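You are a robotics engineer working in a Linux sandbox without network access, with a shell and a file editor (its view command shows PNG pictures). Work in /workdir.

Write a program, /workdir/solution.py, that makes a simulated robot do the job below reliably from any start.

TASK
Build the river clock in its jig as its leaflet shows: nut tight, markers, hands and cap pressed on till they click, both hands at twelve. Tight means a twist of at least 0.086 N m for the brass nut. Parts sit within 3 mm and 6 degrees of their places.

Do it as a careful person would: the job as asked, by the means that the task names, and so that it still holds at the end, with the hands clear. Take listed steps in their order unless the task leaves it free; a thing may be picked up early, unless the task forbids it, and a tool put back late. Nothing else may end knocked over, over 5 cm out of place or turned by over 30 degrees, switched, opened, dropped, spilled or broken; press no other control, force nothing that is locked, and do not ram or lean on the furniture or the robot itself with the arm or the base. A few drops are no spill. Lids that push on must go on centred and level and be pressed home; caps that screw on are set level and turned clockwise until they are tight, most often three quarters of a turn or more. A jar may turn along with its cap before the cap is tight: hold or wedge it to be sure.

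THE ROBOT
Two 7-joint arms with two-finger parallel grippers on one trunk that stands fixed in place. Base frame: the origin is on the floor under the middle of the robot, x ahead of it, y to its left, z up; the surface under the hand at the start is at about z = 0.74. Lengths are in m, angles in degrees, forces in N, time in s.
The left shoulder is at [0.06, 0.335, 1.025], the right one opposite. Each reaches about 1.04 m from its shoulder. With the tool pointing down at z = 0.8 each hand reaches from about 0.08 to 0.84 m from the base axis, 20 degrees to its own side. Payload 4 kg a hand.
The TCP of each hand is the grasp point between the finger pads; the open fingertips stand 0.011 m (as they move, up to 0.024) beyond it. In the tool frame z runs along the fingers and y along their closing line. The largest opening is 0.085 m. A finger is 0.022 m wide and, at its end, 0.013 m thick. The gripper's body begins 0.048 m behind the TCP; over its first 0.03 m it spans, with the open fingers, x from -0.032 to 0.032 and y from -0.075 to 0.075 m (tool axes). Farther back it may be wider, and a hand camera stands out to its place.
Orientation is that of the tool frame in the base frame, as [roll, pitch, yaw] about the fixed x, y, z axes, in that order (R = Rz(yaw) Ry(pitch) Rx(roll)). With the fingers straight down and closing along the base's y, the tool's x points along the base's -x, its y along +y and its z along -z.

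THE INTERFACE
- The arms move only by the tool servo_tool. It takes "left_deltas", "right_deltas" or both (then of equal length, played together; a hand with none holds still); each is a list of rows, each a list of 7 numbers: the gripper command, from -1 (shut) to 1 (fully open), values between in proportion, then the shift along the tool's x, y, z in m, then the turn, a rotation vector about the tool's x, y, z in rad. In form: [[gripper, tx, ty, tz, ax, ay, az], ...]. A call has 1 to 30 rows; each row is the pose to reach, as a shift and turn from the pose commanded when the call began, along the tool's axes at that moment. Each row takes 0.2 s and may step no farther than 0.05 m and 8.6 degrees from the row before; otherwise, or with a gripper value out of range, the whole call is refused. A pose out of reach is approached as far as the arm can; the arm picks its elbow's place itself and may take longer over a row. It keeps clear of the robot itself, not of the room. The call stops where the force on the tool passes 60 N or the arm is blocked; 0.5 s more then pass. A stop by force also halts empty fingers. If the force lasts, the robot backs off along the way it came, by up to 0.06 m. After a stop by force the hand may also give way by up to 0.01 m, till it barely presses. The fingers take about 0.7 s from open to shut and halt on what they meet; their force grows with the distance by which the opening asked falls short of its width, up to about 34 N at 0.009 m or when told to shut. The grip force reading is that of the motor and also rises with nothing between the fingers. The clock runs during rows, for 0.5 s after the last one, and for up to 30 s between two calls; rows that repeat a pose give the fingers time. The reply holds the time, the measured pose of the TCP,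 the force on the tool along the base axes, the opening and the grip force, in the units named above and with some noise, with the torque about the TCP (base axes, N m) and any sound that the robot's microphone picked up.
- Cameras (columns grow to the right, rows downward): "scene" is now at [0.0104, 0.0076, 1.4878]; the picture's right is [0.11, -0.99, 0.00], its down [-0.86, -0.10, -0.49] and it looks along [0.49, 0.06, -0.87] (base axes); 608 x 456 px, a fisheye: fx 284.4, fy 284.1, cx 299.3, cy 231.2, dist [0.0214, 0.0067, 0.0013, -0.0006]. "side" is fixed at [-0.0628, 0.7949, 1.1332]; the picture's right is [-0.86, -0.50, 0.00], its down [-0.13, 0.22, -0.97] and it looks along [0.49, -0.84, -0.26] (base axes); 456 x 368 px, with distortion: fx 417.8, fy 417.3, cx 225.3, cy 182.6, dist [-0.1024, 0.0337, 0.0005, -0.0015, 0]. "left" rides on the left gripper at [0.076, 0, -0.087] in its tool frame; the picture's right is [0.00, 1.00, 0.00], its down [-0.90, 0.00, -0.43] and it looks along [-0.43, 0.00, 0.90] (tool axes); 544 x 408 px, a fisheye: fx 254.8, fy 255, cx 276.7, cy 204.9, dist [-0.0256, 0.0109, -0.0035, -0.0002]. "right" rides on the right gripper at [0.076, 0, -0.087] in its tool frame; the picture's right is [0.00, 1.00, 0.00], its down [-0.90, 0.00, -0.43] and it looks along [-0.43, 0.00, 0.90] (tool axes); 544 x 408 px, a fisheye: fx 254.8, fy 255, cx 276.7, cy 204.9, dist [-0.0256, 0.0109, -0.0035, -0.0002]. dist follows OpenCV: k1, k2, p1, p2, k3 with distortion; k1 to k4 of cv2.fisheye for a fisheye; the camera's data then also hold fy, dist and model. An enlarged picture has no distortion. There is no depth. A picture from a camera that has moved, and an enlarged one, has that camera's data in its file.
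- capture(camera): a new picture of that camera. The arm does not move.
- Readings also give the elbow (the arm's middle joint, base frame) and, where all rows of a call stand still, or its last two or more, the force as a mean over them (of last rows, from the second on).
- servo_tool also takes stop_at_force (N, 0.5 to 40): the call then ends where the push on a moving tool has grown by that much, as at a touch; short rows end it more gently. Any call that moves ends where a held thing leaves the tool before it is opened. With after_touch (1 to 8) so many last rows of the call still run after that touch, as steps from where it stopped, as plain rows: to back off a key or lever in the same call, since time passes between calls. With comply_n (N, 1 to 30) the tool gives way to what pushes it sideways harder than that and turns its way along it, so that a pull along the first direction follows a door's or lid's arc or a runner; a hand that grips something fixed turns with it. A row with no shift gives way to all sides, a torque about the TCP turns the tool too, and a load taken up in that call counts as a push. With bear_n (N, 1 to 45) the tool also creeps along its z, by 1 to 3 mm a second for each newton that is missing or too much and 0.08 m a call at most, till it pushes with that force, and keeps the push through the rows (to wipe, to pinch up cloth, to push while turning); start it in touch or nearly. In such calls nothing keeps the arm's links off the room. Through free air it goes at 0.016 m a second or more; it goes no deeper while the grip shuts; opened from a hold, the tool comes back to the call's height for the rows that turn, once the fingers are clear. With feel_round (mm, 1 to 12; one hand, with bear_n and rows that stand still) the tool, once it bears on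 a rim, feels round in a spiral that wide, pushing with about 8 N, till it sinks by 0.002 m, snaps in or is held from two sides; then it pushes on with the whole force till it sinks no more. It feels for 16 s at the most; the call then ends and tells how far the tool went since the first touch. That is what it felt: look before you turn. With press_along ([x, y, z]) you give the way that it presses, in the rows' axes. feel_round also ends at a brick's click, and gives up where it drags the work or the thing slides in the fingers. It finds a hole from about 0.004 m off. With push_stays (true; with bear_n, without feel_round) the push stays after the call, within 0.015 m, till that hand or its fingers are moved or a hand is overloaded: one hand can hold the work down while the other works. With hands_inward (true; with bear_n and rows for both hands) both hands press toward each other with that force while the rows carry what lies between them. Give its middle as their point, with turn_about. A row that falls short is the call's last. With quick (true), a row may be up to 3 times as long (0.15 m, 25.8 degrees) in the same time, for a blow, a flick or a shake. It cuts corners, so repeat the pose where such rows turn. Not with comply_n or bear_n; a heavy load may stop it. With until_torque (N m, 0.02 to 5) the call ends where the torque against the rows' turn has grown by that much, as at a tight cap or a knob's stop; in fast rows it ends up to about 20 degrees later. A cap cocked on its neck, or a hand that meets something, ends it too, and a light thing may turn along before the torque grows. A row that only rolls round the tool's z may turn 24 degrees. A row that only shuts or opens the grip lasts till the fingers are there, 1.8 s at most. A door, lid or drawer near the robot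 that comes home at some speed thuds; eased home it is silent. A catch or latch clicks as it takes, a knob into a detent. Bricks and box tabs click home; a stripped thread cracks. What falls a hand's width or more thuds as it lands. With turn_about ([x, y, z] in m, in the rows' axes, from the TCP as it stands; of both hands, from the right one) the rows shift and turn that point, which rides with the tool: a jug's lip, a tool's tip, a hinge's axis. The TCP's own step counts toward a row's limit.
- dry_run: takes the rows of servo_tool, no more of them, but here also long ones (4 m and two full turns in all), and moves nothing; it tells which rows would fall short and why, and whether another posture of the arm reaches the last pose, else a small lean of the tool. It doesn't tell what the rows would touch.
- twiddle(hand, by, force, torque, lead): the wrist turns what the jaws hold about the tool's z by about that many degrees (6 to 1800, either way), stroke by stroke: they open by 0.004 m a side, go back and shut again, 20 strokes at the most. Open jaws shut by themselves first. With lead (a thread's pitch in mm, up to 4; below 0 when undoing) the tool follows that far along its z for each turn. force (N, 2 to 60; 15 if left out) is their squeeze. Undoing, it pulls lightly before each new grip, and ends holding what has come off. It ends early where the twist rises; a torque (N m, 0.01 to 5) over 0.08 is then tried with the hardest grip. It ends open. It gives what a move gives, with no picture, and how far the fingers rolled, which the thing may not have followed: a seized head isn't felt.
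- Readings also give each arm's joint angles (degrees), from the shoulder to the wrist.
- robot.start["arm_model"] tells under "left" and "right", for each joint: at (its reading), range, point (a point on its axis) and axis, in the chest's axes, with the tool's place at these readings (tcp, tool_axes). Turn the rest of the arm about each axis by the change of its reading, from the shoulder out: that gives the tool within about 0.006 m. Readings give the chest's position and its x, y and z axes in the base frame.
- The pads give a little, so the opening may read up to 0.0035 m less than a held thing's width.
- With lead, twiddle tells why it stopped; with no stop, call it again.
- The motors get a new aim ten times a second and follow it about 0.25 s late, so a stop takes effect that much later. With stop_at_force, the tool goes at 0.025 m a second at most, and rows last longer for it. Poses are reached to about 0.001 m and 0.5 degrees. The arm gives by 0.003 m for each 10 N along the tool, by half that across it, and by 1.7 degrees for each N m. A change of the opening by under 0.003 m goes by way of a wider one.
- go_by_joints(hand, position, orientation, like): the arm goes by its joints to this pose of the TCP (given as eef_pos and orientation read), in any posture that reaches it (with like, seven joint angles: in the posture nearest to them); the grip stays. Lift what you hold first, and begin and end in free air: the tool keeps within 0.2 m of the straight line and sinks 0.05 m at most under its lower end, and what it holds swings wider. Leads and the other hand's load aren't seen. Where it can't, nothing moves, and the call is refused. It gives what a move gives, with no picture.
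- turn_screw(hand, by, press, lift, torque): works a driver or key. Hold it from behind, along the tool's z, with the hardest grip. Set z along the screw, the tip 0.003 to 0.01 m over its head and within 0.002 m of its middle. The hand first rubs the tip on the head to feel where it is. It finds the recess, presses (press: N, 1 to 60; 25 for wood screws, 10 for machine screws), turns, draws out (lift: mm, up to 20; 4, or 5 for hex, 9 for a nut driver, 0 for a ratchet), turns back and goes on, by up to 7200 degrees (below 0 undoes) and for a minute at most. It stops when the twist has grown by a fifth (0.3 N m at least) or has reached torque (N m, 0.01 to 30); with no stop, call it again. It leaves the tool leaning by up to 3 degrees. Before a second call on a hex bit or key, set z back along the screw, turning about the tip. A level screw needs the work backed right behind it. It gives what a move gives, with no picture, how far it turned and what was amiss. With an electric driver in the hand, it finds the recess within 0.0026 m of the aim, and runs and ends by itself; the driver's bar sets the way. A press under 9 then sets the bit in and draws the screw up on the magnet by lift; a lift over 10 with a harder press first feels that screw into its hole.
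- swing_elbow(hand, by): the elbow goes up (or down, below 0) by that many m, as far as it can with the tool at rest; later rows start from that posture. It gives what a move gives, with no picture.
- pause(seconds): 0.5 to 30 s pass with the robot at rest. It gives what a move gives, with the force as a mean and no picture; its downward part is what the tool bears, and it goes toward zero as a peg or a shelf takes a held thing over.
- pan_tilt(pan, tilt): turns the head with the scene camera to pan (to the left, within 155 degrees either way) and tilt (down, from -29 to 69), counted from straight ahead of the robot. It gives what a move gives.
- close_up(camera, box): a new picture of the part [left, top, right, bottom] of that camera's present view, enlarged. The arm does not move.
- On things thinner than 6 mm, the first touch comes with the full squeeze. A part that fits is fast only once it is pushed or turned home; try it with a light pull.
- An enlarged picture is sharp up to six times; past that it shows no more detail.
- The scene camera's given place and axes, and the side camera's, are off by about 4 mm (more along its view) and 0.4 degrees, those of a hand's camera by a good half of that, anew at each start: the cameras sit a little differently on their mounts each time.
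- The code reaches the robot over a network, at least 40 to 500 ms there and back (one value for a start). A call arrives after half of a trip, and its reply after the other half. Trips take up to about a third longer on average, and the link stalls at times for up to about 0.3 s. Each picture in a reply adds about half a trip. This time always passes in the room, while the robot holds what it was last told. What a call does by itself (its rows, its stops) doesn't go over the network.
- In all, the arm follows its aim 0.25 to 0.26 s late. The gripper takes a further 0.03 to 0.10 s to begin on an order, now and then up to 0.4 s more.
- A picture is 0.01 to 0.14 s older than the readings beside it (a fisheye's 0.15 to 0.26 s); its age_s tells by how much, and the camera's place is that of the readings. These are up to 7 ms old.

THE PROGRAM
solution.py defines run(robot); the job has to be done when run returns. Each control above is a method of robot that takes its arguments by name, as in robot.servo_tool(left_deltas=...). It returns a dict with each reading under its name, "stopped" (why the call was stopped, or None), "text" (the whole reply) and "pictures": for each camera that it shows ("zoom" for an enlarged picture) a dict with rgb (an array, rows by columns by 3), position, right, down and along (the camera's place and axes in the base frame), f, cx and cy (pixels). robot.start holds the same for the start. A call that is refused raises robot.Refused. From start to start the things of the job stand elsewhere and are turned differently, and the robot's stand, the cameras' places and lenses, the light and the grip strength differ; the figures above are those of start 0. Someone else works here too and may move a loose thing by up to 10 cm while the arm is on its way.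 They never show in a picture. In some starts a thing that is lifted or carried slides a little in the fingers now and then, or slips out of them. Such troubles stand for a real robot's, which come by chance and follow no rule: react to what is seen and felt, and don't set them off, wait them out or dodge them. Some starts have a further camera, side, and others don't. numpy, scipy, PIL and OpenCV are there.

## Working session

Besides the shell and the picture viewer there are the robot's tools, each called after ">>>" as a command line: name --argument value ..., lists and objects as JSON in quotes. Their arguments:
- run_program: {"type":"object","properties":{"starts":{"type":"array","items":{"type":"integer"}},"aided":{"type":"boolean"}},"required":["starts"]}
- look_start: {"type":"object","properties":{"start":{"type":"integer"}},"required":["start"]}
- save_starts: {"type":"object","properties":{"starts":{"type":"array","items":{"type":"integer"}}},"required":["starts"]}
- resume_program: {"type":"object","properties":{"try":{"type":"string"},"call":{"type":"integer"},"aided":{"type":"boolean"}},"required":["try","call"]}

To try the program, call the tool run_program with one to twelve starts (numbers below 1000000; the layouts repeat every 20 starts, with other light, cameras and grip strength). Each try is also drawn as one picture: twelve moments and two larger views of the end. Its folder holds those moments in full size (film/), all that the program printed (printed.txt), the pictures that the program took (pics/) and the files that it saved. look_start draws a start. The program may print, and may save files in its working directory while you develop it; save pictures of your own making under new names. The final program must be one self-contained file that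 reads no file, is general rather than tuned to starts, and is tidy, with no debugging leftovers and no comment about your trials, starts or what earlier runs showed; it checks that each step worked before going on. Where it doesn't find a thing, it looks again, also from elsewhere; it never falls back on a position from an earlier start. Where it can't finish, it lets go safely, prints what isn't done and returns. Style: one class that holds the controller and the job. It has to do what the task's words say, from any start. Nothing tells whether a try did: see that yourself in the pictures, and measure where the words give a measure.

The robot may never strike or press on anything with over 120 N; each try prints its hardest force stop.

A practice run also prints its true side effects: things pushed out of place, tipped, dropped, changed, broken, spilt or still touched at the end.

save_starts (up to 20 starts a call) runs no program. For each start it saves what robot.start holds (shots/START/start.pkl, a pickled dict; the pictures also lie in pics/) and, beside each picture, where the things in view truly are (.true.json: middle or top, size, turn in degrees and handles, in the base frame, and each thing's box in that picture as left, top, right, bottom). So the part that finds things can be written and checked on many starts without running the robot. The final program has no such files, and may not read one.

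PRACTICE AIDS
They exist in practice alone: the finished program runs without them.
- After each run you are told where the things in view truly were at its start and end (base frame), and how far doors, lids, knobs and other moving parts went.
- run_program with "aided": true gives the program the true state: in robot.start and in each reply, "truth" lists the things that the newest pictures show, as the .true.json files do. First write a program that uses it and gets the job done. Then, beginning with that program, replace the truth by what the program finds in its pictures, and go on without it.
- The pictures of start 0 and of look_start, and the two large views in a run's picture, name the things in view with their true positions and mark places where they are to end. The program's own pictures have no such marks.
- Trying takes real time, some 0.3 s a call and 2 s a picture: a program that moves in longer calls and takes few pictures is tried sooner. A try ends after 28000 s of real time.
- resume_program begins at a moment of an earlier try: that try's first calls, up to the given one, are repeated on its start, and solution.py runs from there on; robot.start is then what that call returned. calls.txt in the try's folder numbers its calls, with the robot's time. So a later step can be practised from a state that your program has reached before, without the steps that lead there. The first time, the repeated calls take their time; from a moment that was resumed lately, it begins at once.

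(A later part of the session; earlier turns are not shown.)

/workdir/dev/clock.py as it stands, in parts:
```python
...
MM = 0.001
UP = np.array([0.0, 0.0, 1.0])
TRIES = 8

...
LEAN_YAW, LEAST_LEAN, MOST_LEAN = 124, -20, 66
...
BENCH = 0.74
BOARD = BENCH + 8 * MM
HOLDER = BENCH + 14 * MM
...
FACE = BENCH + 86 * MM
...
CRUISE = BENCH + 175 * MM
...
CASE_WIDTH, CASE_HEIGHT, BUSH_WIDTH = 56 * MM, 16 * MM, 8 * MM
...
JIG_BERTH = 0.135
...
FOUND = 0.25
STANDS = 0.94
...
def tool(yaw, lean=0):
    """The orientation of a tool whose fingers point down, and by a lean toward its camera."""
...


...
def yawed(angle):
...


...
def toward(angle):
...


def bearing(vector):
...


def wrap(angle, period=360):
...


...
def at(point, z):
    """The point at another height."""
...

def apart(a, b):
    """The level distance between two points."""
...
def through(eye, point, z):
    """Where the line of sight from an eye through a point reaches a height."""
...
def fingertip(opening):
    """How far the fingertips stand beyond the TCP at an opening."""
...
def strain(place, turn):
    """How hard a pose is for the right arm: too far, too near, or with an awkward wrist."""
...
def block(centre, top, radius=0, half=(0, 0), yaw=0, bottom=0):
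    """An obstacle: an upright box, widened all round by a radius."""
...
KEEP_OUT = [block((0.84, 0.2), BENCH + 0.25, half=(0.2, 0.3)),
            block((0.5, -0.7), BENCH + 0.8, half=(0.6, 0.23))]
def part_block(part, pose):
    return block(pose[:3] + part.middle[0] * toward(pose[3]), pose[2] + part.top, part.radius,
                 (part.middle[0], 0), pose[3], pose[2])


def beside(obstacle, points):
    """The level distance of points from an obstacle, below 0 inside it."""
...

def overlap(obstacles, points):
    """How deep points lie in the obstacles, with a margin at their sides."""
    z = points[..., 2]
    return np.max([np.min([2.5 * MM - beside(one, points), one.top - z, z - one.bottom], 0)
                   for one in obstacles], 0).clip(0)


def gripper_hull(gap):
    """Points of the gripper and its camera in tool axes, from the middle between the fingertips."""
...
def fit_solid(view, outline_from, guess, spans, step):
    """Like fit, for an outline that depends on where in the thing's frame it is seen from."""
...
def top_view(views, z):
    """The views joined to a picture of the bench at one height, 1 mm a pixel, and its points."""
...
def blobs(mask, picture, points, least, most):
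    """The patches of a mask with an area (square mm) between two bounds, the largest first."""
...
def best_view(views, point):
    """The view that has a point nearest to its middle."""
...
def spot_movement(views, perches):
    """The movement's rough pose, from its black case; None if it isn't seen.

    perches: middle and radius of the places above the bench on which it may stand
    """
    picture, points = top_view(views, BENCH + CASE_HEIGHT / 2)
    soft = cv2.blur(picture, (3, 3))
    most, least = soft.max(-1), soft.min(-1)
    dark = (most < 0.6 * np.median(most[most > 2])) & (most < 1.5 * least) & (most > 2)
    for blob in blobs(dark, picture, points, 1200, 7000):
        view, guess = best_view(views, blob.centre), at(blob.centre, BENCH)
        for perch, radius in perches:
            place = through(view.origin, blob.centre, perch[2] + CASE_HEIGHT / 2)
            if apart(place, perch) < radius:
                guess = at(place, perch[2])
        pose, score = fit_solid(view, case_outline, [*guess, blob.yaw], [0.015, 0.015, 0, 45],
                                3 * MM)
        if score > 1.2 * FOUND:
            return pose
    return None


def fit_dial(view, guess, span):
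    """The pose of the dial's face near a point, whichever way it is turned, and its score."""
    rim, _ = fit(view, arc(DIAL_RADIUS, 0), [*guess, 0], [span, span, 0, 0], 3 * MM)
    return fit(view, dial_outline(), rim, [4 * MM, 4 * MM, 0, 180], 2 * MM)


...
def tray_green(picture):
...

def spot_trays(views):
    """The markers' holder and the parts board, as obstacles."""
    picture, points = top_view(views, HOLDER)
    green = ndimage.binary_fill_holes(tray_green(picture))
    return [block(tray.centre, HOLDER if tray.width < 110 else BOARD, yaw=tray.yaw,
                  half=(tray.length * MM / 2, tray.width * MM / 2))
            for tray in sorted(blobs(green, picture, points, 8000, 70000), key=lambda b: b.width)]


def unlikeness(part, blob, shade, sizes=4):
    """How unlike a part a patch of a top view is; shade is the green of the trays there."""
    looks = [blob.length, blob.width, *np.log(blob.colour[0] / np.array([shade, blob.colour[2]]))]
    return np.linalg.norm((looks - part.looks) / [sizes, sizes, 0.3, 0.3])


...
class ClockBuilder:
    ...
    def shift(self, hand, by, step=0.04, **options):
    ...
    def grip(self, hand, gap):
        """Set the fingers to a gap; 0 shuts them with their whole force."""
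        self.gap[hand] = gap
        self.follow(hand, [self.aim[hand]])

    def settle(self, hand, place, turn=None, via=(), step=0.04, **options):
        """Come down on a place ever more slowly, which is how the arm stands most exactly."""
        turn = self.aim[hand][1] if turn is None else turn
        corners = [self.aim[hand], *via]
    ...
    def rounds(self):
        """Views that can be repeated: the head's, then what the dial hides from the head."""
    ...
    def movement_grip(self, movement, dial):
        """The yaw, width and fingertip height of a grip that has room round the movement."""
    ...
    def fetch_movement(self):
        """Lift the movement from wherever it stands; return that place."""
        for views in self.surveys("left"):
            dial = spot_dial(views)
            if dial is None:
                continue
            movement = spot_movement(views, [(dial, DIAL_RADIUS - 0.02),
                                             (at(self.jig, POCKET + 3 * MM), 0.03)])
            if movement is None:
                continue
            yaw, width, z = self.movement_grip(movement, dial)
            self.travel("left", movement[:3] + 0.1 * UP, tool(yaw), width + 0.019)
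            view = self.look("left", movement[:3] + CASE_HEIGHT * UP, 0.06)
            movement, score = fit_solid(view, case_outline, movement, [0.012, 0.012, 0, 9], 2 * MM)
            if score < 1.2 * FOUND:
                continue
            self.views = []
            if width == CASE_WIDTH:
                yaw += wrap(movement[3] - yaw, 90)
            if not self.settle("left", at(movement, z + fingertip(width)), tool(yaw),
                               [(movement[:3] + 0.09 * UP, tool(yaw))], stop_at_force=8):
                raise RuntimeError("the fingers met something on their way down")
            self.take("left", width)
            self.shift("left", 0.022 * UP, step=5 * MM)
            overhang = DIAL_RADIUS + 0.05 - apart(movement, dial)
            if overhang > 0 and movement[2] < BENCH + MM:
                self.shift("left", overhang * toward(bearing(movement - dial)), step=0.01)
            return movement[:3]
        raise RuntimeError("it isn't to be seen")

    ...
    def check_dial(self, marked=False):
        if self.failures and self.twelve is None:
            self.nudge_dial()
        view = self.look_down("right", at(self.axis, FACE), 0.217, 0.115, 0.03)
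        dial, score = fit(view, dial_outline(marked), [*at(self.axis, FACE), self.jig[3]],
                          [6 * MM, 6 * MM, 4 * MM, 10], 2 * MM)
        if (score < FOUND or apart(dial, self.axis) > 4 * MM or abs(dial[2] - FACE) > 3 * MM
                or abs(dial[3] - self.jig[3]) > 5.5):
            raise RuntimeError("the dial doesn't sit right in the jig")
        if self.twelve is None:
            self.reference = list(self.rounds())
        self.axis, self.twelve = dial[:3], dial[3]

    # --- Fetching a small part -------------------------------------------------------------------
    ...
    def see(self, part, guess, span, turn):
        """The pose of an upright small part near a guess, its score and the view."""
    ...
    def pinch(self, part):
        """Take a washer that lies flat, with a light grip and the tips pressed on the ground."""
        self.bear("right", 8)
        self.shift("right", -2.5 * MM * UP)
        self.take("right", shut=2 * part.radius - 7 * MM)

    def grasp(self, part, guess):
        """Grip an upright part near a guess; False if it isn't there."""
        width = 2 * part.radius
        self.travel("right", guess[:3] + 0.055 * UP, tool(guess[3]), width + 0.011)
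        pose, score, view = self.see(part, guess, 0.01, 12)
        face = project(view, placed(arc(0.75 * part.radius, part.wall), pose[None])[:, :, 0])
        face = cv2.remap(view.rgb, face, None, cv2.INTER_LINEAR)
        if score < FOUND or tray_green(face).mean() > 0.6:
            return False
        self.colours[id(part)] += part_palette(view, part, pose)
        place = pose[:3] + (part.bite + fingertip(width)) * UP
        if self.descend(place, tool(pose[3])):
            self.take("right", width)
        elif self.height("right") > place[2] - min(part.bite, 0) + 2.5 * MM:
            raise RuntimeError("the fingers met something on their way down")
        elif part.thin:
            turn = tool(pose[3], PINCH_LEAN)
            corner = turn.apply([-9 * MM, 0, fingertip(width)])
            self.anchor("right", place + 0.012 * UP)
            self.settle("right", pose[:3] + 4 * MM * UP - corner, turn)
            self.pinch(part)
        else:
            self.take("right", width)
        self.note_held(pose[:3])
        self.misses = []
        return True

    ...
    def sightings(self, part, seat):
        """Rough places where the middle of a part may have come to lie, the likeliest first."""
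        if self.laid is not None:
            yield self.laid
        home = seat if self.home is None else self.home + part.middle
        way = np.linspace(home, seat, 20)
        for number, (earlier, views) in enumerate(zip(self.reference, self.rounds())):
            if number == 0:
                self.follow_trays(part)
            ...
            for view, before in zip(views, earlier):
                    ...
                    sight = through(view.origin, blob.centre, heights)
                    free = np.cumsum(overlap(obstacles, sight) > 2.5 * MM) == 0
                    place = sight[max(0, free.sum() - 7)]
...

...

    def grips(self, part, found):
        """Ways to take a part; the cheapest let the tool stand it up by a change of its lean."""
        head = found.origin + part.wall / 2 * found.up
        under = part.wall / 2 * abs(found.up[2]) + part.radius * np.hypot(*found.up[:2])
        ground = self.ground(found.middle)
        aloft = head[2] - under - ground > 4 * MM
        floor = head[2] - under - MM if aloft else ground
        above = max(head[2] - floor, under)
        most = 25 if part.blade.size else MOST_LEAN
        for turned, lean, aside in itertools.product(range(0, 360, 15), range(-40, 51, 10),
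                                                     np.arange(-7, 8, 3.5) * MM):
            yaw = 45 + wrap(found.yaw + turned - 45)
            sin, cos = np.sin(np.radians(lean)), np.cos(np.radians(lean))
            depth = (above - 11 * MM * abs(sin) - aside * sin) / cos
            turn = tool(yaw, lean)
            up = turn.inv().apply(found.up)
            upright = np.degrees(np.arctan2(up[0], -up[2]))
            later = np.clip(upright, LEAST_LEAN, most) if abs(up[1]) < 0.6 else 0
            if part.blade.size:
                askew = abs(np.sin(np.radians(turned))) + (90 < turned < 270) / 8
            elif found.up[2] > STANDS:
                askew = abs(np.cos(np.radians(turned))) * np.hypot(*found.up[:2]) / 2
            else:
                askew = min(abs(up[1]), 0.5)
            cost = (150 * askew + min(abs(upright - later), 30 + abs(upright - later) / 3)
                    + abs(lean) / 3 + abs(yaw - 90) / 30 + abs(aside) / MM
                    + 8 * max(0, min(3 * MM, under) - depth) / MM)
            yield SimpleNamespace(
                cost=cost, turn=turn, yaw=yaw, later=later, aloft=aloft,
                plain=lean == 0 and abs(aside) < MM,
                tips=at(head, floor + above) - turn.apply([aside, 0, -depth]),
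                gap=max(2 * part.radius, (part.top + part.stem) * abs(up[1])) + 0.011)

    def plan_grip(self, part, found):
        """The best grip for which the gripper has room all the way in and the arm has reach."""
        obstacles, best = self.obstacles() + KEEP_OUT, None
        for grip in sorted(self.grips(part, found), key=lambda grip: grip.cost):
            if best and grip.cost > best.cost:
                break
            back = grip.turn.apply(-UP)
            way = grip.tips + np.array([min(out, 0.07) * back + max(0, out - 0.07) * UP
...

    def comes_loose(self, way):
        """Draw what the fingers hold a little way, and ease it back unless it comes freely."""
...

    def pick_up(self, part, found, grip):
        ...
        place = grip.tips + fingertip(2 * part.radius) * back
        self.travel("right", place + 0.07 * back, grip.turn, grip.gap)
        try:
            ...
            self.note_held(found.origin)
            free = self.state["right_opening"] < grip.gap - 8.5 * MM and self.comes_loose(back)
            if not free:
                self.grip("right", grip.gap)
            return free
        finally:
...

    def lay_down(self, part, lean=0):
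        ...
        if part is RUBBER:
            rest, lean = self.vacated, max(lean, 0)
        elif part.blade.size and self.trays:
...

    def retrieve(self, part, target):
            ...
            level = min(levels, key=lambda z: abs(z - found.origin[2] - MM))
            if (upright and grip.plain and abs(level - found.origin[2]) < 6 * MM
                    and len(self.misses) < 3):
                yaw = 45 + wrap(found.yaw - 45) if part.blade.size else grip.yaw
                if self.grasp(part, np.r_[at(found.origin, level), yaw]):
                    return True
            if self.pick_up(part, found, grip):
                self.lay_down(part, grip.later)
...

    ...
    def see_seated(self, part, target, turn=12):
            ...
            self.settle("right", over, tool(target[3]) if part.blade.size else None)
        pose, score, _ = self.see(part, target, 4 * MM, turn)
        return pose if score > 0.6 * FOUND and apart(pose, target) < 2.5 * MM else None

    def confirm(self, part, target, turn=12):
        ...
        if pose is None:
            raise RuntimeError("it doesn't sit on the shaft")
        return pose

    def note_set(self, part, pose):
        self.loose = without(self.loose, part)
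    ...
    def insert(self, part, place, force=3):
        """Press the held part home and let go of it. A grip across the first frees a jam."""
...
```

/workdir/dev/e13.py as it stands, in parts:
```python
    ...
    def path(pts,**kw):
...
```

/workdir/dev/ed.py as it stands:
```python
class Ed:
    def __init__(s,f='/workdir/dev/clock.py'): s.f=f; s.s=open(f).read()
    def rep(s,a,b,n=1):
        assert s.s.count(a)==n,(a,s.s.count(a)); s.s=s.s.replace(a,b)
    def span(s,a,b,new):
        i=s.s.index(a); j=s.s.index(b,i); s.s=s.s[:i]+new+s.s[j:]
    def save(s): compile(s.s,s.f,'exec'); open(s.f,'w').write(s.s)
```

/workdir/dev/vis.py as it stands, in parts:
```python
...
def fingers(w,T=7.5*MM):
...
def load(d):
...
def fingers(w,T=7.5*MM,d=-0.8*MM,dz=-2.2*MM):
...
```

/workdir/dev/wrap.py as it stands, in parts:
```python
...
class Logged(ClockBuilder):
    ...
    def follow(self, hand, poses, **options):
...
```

```bash
cd /workdir; cat > /tmp/e4.py <<'E'
import sys; sys.path.insert(0,'/workdir/dev')
from ed import Ed
e=Ed('/workdir/dev/clock.py')
e.rep('TRIES = 8','TRIES = 12')
e.span('''    for blob in blobs(dark, picture, points, 1200, 7000):''','def fit_dial(','''    best, least = None, 1.2 * FOUND
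    for blob in blobs(dark & ~tray_green(soft), picture, points, 1200, 7000):
        view, guess = best_view(views, blob.centre), at(blob.centre, BENCH)
        for perch, radius in perches:
            place = through(view.origin, blob.centre, perch[2] + CASE_HEIGHT / 2)
            if apart(place, perch) < radius:
                guess = at(place, perch[2])
        pose, score = fit_solid(view, case_outline, [*guess, blob.yaw], [0.015, 0.015, 0, 45],
                                3 * MM)
        if score > least:
            best, least = pose, score
    return best


''')
e.rep('''    most, least = soft.max(-1), soft.min(-1)
    dark = (most < 0.6 * np.median(most[most > 2])) & (most < 1.5 * least) & (most > 2)
''','''    most = soft.max(-1)
    dark = (most < 0.6 * np.median(most[most > 2])) & (most < 1.5 * soft.min(-1)) & (most > 2)
''')
e.rep('''            self.views = []
            if width == CASE_WIDTH:''','''            if width == CASE_WIDTH:''')
e.rep('''            yaw, width, z = self.movement_grip(movement, dial)
''','''            self.views = []
            yaw, width, z = self.movement_grip(movement, dial)
''')
e.span('def spot_trays(views):','def unlikeness(','''def spot_trays(views):
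    """The markers' holder and the wider parts board, as obstacles."""
    trays = []
    for top in (HOLDER, BOARD):
        (foot, points), (face, _) = top_view(views, BENCH), top_view(views, top)
        green = np.all([ndimage.binary_fill_holes(tray_green(one)) for one in (foot, face)], 0)
        trays += [block(tray.centre, top, half=np.array([tray.length, tray.width]) * MM / 2,
                        yaw=tray.yaw) for tray in blobs(green, foot, points, 8000, 70000)
                  if (tray.width < 110) == (top == HOLDER)]
    return trays


''')
e.rep('''                 (part.middle[0], 0), pose[3], pose[2])''','''                 (part.middle[0], 0), pose[3])''')
e.rep('''def overlap(obstacles, points):
    """How deep points lie in the obstacles, with a margin at their sides."""
    z = points[..., 2]
    return np.max([np.min([2.5 * MM - beside(one, points), one.top - z, z - one.bottom], 0)
                   for one in obstacles], 0).clip(0)
''','''def overlap(obstacles, points, margin=0):
    """How deep points lie in the obstacles, with a margin at their sides."""
    z = points[..., 2]
    return np.max([np.min([margin - beside(one, points), one.top - z, z - one.bottom], 0)
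                   for one in obstacles], 0).clip(0)
''')
e.rep('overlap(obstacles, sight) > 2.5 * MM) == 0','overlap(obstacles, sight) > 0) == 0')
e.rep('''        self.gap[hand] = gap
        self.follow(hand, [self.aim[hand]])
''','''        self.gap[hand] = gap
        try:
            self.follow(hand, [self.aim[hand]])
        except RuntimeError:  # The robot halts when a thing jumps between the fingers.
            self.follow(hand, [self.aim[hand]] * 3)
''')
e.rep('''        self.shift("right", -2.5 * MM * UP)''','''        self.shift("right", -3.5 * MM * UP)''')
e.rep('''corner = turn.apply([-9 * MM, 0, fingertip(width)])''','''corner = turn.apply([-7 * MM, 0, fingertip(width)])''')
e.rep('''    def grasp(self, part, guess):''','''    def grasp(self, part, guess, play=0.011):''')
e.rep('''tool(guess[3]), width + 0.011)''','''tool(guess[3]), width + play)''')
e.span('    def grips(self','    def comes_loose(','''    def grips(self, part, found):
        """Ways to take a part; the cheapest let the tool stand it up by a change of its lean."""
        head = found.origin + part.wall / 2 * found.up
        under = part.wall / 2 * abs(found.up[2]) + part.radius * np.hypot(*found.up[:2])
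        ground = self.ground(found.middle)
        aloft = head[2] - under - ground > 4 * MM
        floor = head[2] - under - MM if aloft else ground
        above = max(head[2] - floor, under)
        most, stands = 25 if part.blade.size else MOST_LEAN, found.up[2] > STANDS
        for turned, lean, aside, play in itertools.product(
                range(0, 360, 15), range(-40, 51, 10), np.arange(-7, 8, 3.5) * MM, (0.011, 0.006)):
            yaw = 45 + wrap(found.yaw + turned - 45)
            sin, cos = np.sin(np.radians(lean)), np.cos(np.radians(lean))
            depth = (above - 11 * MM * abs(sin) - aside * sin) / cos
            turn = tool(yaw, lean)
            up = turn.inv().apply(found.up)
            upright = np.degrees(np.arctan2(up[0], -up[2]))
            later = np.clip(upright, LEAST_LEAN, most) if abs(up[1]) < 0.6 else 0
            plain = lean == 0 and abs(aside) < MM
            if part.blade.size:
                askew = abs(np.sin(np.radians(turned))) + (90 < turned < 270) / 8
                plain = plain and turned == 0
            elif stands:
                askew = abs(np.cos(np.radians(turned))) * np.hypot(*found.up[:2]) / 4
            else:
                askew = min(abs(up[1]), 0.5)
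            width = max(2 * part.radius, (part.top + part.stem) * abs(up[1]))
            cost = (150 * askew + min(abs(upright - later), 30 + abs(upright - later) / 3)
                    + abs(lean) / 3 + abs(yaw - 90) / 30 + abs(aside) / MM + 15 * (play < 0.01)
                    + 30 * (stands and not plain) + 40 * max(0, min(3 * MM, under / 2) - depth) / MM)
            yield SimpleNamespace(
                cost=cost, turn=turn, yaw=yaw, later=later, aloft=aloft, plain=plain, width=width,
                play=play, tips=at(head, floor + above) - turn.apply([aside, 0, -depth]))

    def plan_grip(self, part, found):
        """The best grip for which the gripper has room all the way in and the arm has reach."""
        obstacles, best = self.obstacles() + KEEP_OUT, None
        for grip in sorted(self.grips(part, found), key=lambda grip: grip.cost):
            if best and grip.cost > best.cost:
                break
            back = grip.turn.apply(-UP)
            way = grip.tips + np.array([min(out, 0.07) * back + max(0, out - 0.07) * UP
                                        for out in np.arange(0, 0.13, 0.014)])
            hull = way[:, None] + grip.turn.apply(gripper_hull(grip.width + grip.play))
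            tcps = [way[0] + 0.024 * back, at(way[-1] + 0.024 * back, CRUISE)]
            grip.cost += (40 * max(0, overlap(obstacles, hull, 2.5 * MM).max() / MM - 1)
                          + 2 * overlap(obstacles, hull[0], 8 * MM).max() / MM
                          + 6 * max(strain(tcp, grip.turn) for tcp in tcps)
                          + 50 * sum(apart(miss.tips, grip.tips) < 0.01
                                     and abs(wrap(miss.yaw - grip.yaw, 180)) < 10
                                     for miss in self.misses))
            if best is None or grip.cost < best.cost:
                best = grip
        return best

''')
e.rep('''place + 0.07 * back, grip.turn, grip.gap)''','''place + 0.07 * back, grip.turn, grip.width + grip.play)''')
e.rep('''            free = self.state["right_opening"] < grip.gap - 8.5 * MM and self.comes_loose(back)
            if not free:
                self.grip("right", grip.gap)
''','''            free = self.state["right_opening"] < grip.width + 2.5 * MM and self.comes_loose(back)
            if not free:
                self.grip("right", grip.width + grip.play)
''')
e.rep('''            rest, lean = self.vacated, max(lean, 0)''','''            rest = self.jig[:3] + yawed(self.jig[3]).apply([-0.08, JIG_BERTH, 0])''')
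e.rep('''            if (upright and grip.plain and abs(level - found.origin[2]) < 6 * MM
                    and len(self.misses) < 3):
                yaw = 45 + wrap(found.yaw - 45) if part.blade.size else grip.yaw
                if self.grasp(part, np.r_[at(found.origin, level), yaw]):
                    return True
''','''            if (upright and grip.plain and abs(level - found.origin[2]) < 6 * MM
                    and (part.thin or len(self.misses) < 4)
                    and self.grasp(part, np.r_[at(found.origin, level), grip.yaw], grip.play)):
                return True
''')
e.rep('''        pose, score, _ = self.see(part, target, 4 * MM, turn)
        return pose if score > 0.6 * FOUND and apart(pose, target) < 2.5 * MM else None
''','''        pose, score, view = self.see(part, target, 4 * MM, turn)
        # A part that sits too high seems to lie farther from the camera.
        near = apart(pose, target[:3] + MM * toward(bearing(view.origin - target[:3]))) < 3.6 * MM
        return pose if score > 0.6 * FOUND and near else None
''')
e.rep('''            raise RuntimeError("it doesn't sit on the shaft")
        return pose
''','''            raise RuntimeError("it doesn't sit on the shaft")
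        self.axis = at(self.axis + (pose[:3] - self.axis) / 3, self.axis[2])
        return pose
''')
e.rep('''            self.reference = list(self.rounds())
        self.axis, self.twelve = dial[:3], dial[3]
''','''            self.reference = list(self.rounds())
        self.axis, self.twelve = at((self.axis + dial[:3]) / 2, FACE), dial[3]
''')
e.save()
E
python3 /tmp/e4.py; grep -n "grip.gap\|\.gap)" dev/clock.py dev/wrap.py; cat > /tmp/chk.py <<'E'
import sys,pickle,glob,time; sys.path.insert(0,'/workdir/dev')
from clock import *
import clock
def unpack(v): return SimpleNamespace(**{**v,'rgb':cv2.imdecode(v['rgb'],1)})
for d in sorted(glob.glob('/workdir/runs/046*')):
    o=pickle.load(open(d+'/dev.pkl','rb')); views=[unpack(v) for v in o['refs'][1][0]]
    t=time.time(); tr=spot_trays(views); t1=time.time()-t
    m=spot_movement(views,[])
    print(d[-2:],[(x.centre.round(3).tolist(),(x.half*2000).round().tolist()) for x in tr], round(t1,1), m.round(3))
E
python3 /tmp/chk.py
```

```text
10 [([0.414, -0.181], [228.0, 77.0]), ([0.65, -0.193], [247.0, 125.0])] 1.9 [  0.377   0.248   0.74  -11.649]
11 [([0.398, -0.221], [227.0, 78.0]), ([0.556, -0.2], [248.0, 127.0])] 1.6 [ 0.359  0.217  0.74  -5.417]
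12 [([0.367, -0.209], [231.0, 79.0]), ([0.547, -0.236], [252.0, 129.0])] 1.8 [0.372 0.211 0.74  7.168]
13 [([0.415, -0.194], [228.0, 78.0]), ([0.572, -0.19], [248.0, 128.0])] 1.9 [  0.378   0.233   0.74  -21.794]
14 [([0.408, -0.244], [228.0, 77.0]), ([0.576, -0.24], [249.0, 127.0])] 1.7 [ 0.4    0.274  0.74  18.435]
15 [([0.408, -0.202], [230.0, 79.0]), ([0.575, -0.228], [250.0, 128.0])] 1.7 [ 0.385  0.257  0.74  32.612]
16 [([0.401, -0.219], [231.0, 79.0]), ([0.567, -0.183], [251.0, 128.0])] 1.7 [ 0.387  0.274  0.74  23.575]
17 [([0.42, -0.166], [229.0, 78.0]), ([0.582, -0.164], [249.0, 128.0])] 1.7 [  0.404   0.287   0.74  -13.45 ]
```

```bash
cd /workdir && ls && ls dev && wc -l dev/clock.py && cat dev/mk.py && cat dev/wrap.py && cat /tmp/t.py; nproc; free -g
```

```text
__pycache__
dev
pics
runs
shots
solution.py
start0
an3.py
an5.py
arm_model.pkl
ba0.py
base.py
bias.py
cases.py
clock.py
clock_v1.py
clock_v2.py
clock_v3.py
clock_v4.py
e1.py
e10.py
e11.py
e12.py
e13.py
e14.py
e15.py
e2.py
e3.py
e4.py
e5.py
e6.py
e7.py
e8.py
e9.py
ed.py
kin.py
meas.py
mk.py
mont.py
ov.py
st.py
tr.sh
vis.py
wrap.py
1767 dev/clock.py
"""mk.py [first] [last] [resume run folder]: build the logged solution.py"""
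import sys,pickle,os
a=sys.argv[1:]+[None]*3
first=int(a[0] or 0); last=int(a[1]) if a[1] and a[1]!='-' else None; res=a[2] and f'/workdir/runs/{a[2]}/dev.pkl'
drop=os.environ.get("DROP","^$"); extra=open(os.environ['EXTRA']).read() if 'EXTRA' in os.environ else ''
open('/workdir/solution.py','w').write(open('/workdir/dev/clock.py').read()+f'\nFIRST, LAST, RESUME, DROP = {first}, {last}, {res!r}, {drop!r}\n'+open('/workdir/dev/wrap.py').read()+extra)
if res: print('call',pickle.load(open(res,'rb'))['states'][first][0])


# ================= development wrapper =================
import pickle as _pk, sys as _sys, traceback as _tb, re as _re
_LOG = open('trace.txt', 'w'); _OV = []; _N = [0]; _STEP = ['']
def _log(*a): print(*a, file=_LOG); _LOG.flush()
def _r(v, k=1000): return '[' + ' '.join(f'{x*k:.1f}' for x in v) + ']'
_fit = fit
def fit(view, outline, guess, spans, step):
    pose, score = _fit(view, outline, guess, spans, step)
    f = _sys._getframe(1); name = f.f_code.co_name
    if name == 'fit_solid':
        if 'finer' not in f.f_locals: return pose, score
        guess = f.f_locals['guess']; f = f.f_back; name = f.f_code.co_name
    if name in ('see', 'fit_dial', 'see_dial'): name += '<' + f.f_back.f_code.co_name
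    _log(f'    FIT#{len(_OV)} {name} score {score:.2f} at {_r(pose[:3])} yaw {pose[3]:.1f} d {_r(pose[:3]-np.array(guess)[:3])} {pose[3]-guess[3]:.1f}')
    uv = project(view, placed(outline, np.array([pose])))[0, :, 0]
    c = (uv.min(0)+uv.max(0))/2; r = np.ptp(uv, axis=0).max()*0.75+25
    A = np.array([[160/r, 0, 160-160/r*c[0]], [0, 160/r, 160-160/r*c[1]]])
    im = cv2.warpAffine(view.rgb, A, (320, 320), flags=cv2.INTER_AREA)
    for p in uv @ A[:, :2].T + A[:, 2]: cv2.circle(im, tuple(np.round(p*16).astype(int)), 14, (255, 0, 255), -1, cv2.LINE_AA, 4)
    _OV.append((f'{len(_OV)} {_STEP[0]} {name.split("<")[-1]} {score:.2f}', cv2.imencode('.jpg', im[..., ::-1])[1].tobytes()))
    return pose, score
_NAMES = {id(v): k for k, v in list(globals().items()) if isinstance(v, SimpleNamespace)}
_TRUE = dict(RUBBER='rubber', STEEL='steel', NUT='nut', BRASS='brass hour', MAPLE='maple', HOUR='hour hand', MINUTE='minute', CAP='cap')
_CASES, _CHANGES, _B = [], [], [None]
def _pack(v): return {**vars(v), 'rgb': cv2.imencode('.jpg', v.rgb, [1, 95])[1]}
def _unpack(v): return SimpleNamespace(**{**v, 'rgb': cv2.imdecode(v['rgb'], 1)})
def _things():
    th = _B[0].state.get('truth') or []
    return th['things'] if isinstance(th, dict) else th
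_fit_tumbled = fit_tumbled
def fit_tumbled(views, part, colours, guess, known):
    f = _fit_tumbled(views, part, colours, guess, known); name = _NAMES[id(part)]
    th = sorted([t for t in _things() if _TRUE[name] in t['name']], key=lambda t: apart(t['centre'], guess))[:1]
    _log(f'    TUMBLED#{len(_CASES)} {name} ev {f.evidence:.0f} score {f.score:.2f} guess {_r(guess)} at {_r(f.middle)} yaw {f.yaw:.0f} tilt {f.tilt:.0f}', *[f"TRUE {_r(t['centre'])} {t['yaw']} {t['tilt']}" for t in th])
    _CASES.append(dict(part=name, guess=guess, views=[_pack(v) for v in views], found=vars(f), truth=th, step=_STEP[0], colours=colours.astype('f2'), known=[(_NAMES[id(p)], q) for p, q in known])); return f
_spot_changes = spot_changes
def spot_changes(view, earlier, known):
    out = _spot_changes(view, earlier, known); _log('    CHANGES', *[_r(p.centre[:2]) for p in out][:8])
    _CHANGES.append(dict(view=_pack(view), earlier=_pack(earlier), known=[(_NAMES[id(p)], q) for p, q in known], step=_STEP[0])); return out
class Logged(ClockBuilder):
    seen = []
    def call(self, control, **kw):
        _N[0] += 1; reply = super().call(control, **kw)
        if 't' in reply and control != 'dry_run' and (_sys._getframe(1).f_code.co_name != 'anchor' or reply['stopped']):
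            h = kw.get('hand') or ('left' if 'left_deltas' in kw else 'right'); s = self.state
            f = _sys._getframe(1); names = []
            while f and f.f_code.co_name != 'attempt': names.append(f.f_code.co_name); f = f.f_back
            extra = [l[:110] for l in reply['text'].split('\n') if not l.startswith(('t:', 'left_', 'right_', 'chest', 'head', 'stops so far', 'truth', 'hardest')) and 'joints allow' not in l]
            extra = [_re.sub(r'the force on the tool changed.*', 'touch', e).replace('the commanded pose is now', '') for e in extra if e]
            o = s[h+'_orientation']
            if 'left_deltas' in kw and 'right_deltas' in kw:
                extra = [f"| r {_r(s['right_eef_pos'])} F{_r(s['right_ft_force'],1)}"] + extra
            _log(f"{_N[0]} t{s['t']} {'<'.join([n for n in names if n not in ("follow","move","carry","_c")][:2])} {h[0]} {_r(s[h+'_eef_pos'])} {o[0]%360:.1f},{o[1]:.1f},{o[2]:.1f} F{_r(s[h+'_ft_force'],1)} op{s[h+'_opening']*1000:.1f}", *extra, *([f"ELBOW {s['right_elbow']}"] if s['right_elbow'][1] < -0.36 else []))
        return reply
    def look(self, camera, point, half):
        v = super().look(camera, point, half)
        self.seen.append((_N[0], _STEP[0], {k: x for k, x in vars(v).items() if k != 'rgb'})); return v
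    def plan_grip(self, part, found):
        g = super().plan_grip(part, found); lean = -g.turn.as_euler('xyz', degrees=True)[1]
        _log(f'    PLAN cost {g.cost:.0f} yaw {g.yaw:.0f} lean {lean:.0f} later {g.later:.0f} tips {_r(g.tips)} plain {g.plain} ground {self.ground(found.middle):.3f}'); return g
    countdown = None
    def arm_drop(self, hand, most):
        if self.dropped.count(_STEP[0]) < DROPS.get(_STEP[0], 1) and _re.search(DROP, _STEP[0]):
            self.dropped = self.dropped + (_STEP[0],); rng = np.random.default_rng(int(self.state['t'] * 10)); self.drop_hand = hand
            self.countdown = int(rng.integers(2, 5) if rng.random() < 0.15 else rng.integers(5, most))
    def offer(self, part, target):
        self.arm_drop('right', 38 if part.stem else 30)
        return super().offer(part, target)
    def bring(self, hand, *a):
        if hand == 'left': self.arm_drop('left', 30)
        return super().bring(hand, *a)
    dropped = ()
    def follow(self, hand, poses, **options):
        if self.countdown is not None and hand == self.drop_hand:
            if self.countdown >= len(poses) and not options: self.countdown -= len(poses)
            else:
                n = 0 if options else self.countdown; self.countdown = None
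                if n > 20: super().follow(hand, poses[:n - 5]); poses, n = poses[n - 5:], 5
                poses = (list(poses) + [poses[-1]] * 4)[:n + 4]; rows = self.rows(hand, poses)
                for row in rows[hand + '_deltas'][n:]: row[0] = 2 * (self.state[hand + '_opening'] + 0.008) / FULL_OPENING - 1
                _log('    DROP at', _r(poses[n][0])); self.call('servo_tool', **rows); self.aim[hand] = poses[-1]
                self.gap[hand] = self.state[hand + '_opening']; self.rise(hand, self.aim[hand][0][2] + 0.02 + 0.05 * (hand == 'left')); self.grip(hand, 0)
                raise RuntimeError('forced drop')
        return super().follow(hand, poses, **options)
    def steps(self):
        return super().steps()[FIRST:LAST]
    def attempt(self, name, step):
        self.count = getattr(self, 'count', -1) + 1; _STEP[0] = name
        d = {k: v for k, v in vars(self).items() if k not in ('robot', 'lens', 'views', 'reference')}
        d['state'] = {k: v for k, v in self.state.items() if k not in ('pictures', 'truth')}
        d['loose'] = [_NAMES[id(p)] for p in self.loose]
        for k in ('stock', 'mounted'): d[k] = [(_NAMES[id(p)], q) for p, q in d[k]]
        d['colours'] = {_NAMES[k]: c.astype('f2') if c.any() else 0 for k, c in self.colours.items()}
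        if self.count < 7 or self.count == FIRST: REFS[self.count] = ([_pack(v) for v in self.views], [[_pack(v) for v in g] for g in self.reference])
        STATES[self.count] = (_N[0], _pk.dumps(d))
        _log(f'== step {self.count} {name} after call {_N[0]}')
        def traced():
            try: step()
            except Exception as e:
                _log('!! ', name, repr(e))
                raise
        ok = super().attempt(name, traced)
        if not ok and GO_ON and name.startswith(('rubber', 'steel', 'nut', 'marker', 'hour', 'minute', 'cap')):
            print('SKIPPED', name); super().attempt('clear', partial(self.put_back, 'right')); return True
        return ok
STATES, REFS = {}, {}; GO_ON = False; DROPS = {}
def restore(robot):
    old = _pk.load(open(RESUME, 'rb')); b = Logged.__new__(Logged); _N[0], d = old['states'][FIRST]; vars(b).update(_pk.loads(d))
    views, ref = old['refs'][max(k for k in old['refs'] if k <= FIRST)]
    b.robot, b.lens, b.views, b.reference = robot, old['lens'], [_unpack(v) for v in views], [[_unpack(v) for v in g] for g in ref]; b.count -= 1
    b.loose = [globals()[n] for n in b.loose]
    b.colours = {id(globals()[k]): np.zeros((48, 48, 48)) + c for k, c in b.colours.items()}
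    for k in ('stock', 'mounted'): setattr(b, k, [(globals()[n], q) for n, q in getattr(b, k)])
    return b
def run(robot):
    b = _B[0] = restore(robot) if RESUME else Logged(robot)
    try: b.build()
    except Exception: print(_tb.format_exc()[-900:])
    print('t', b.state.get('t'), 'calls', _N[0])
    _pk.dump(dict(states=STATES, refs=REFS, lens=b.lens, ov=_OV, seen=b.seen, cases=_CASES, changes=_CHANGES), open('dev.pkl', 'wb'))
import os
_n = int(os.getcwd().split('start')[-1]) if 'start' in os.getcwd() else 0
GO_ON = True; TRIES = 6; DROPS['steel washer'] = 2
_steps = Logged.steps
def _sel(self):
    s = _steps(self)
    return s[:8] if _n % 2 else s[:3] + s[4:6] + s[22:]
Logged.steps = _sel
_call = Logged.call
def _c(self, control, **kw):
    if control == 'twiddle': raise KeyError('enough')
    return _call(self, control, **kw)
Logged.call = _c
2
               total        used        free      shared  buff/cache   available
Mem:               3           0           3           0           0           3
Swap:              0           0           0
```

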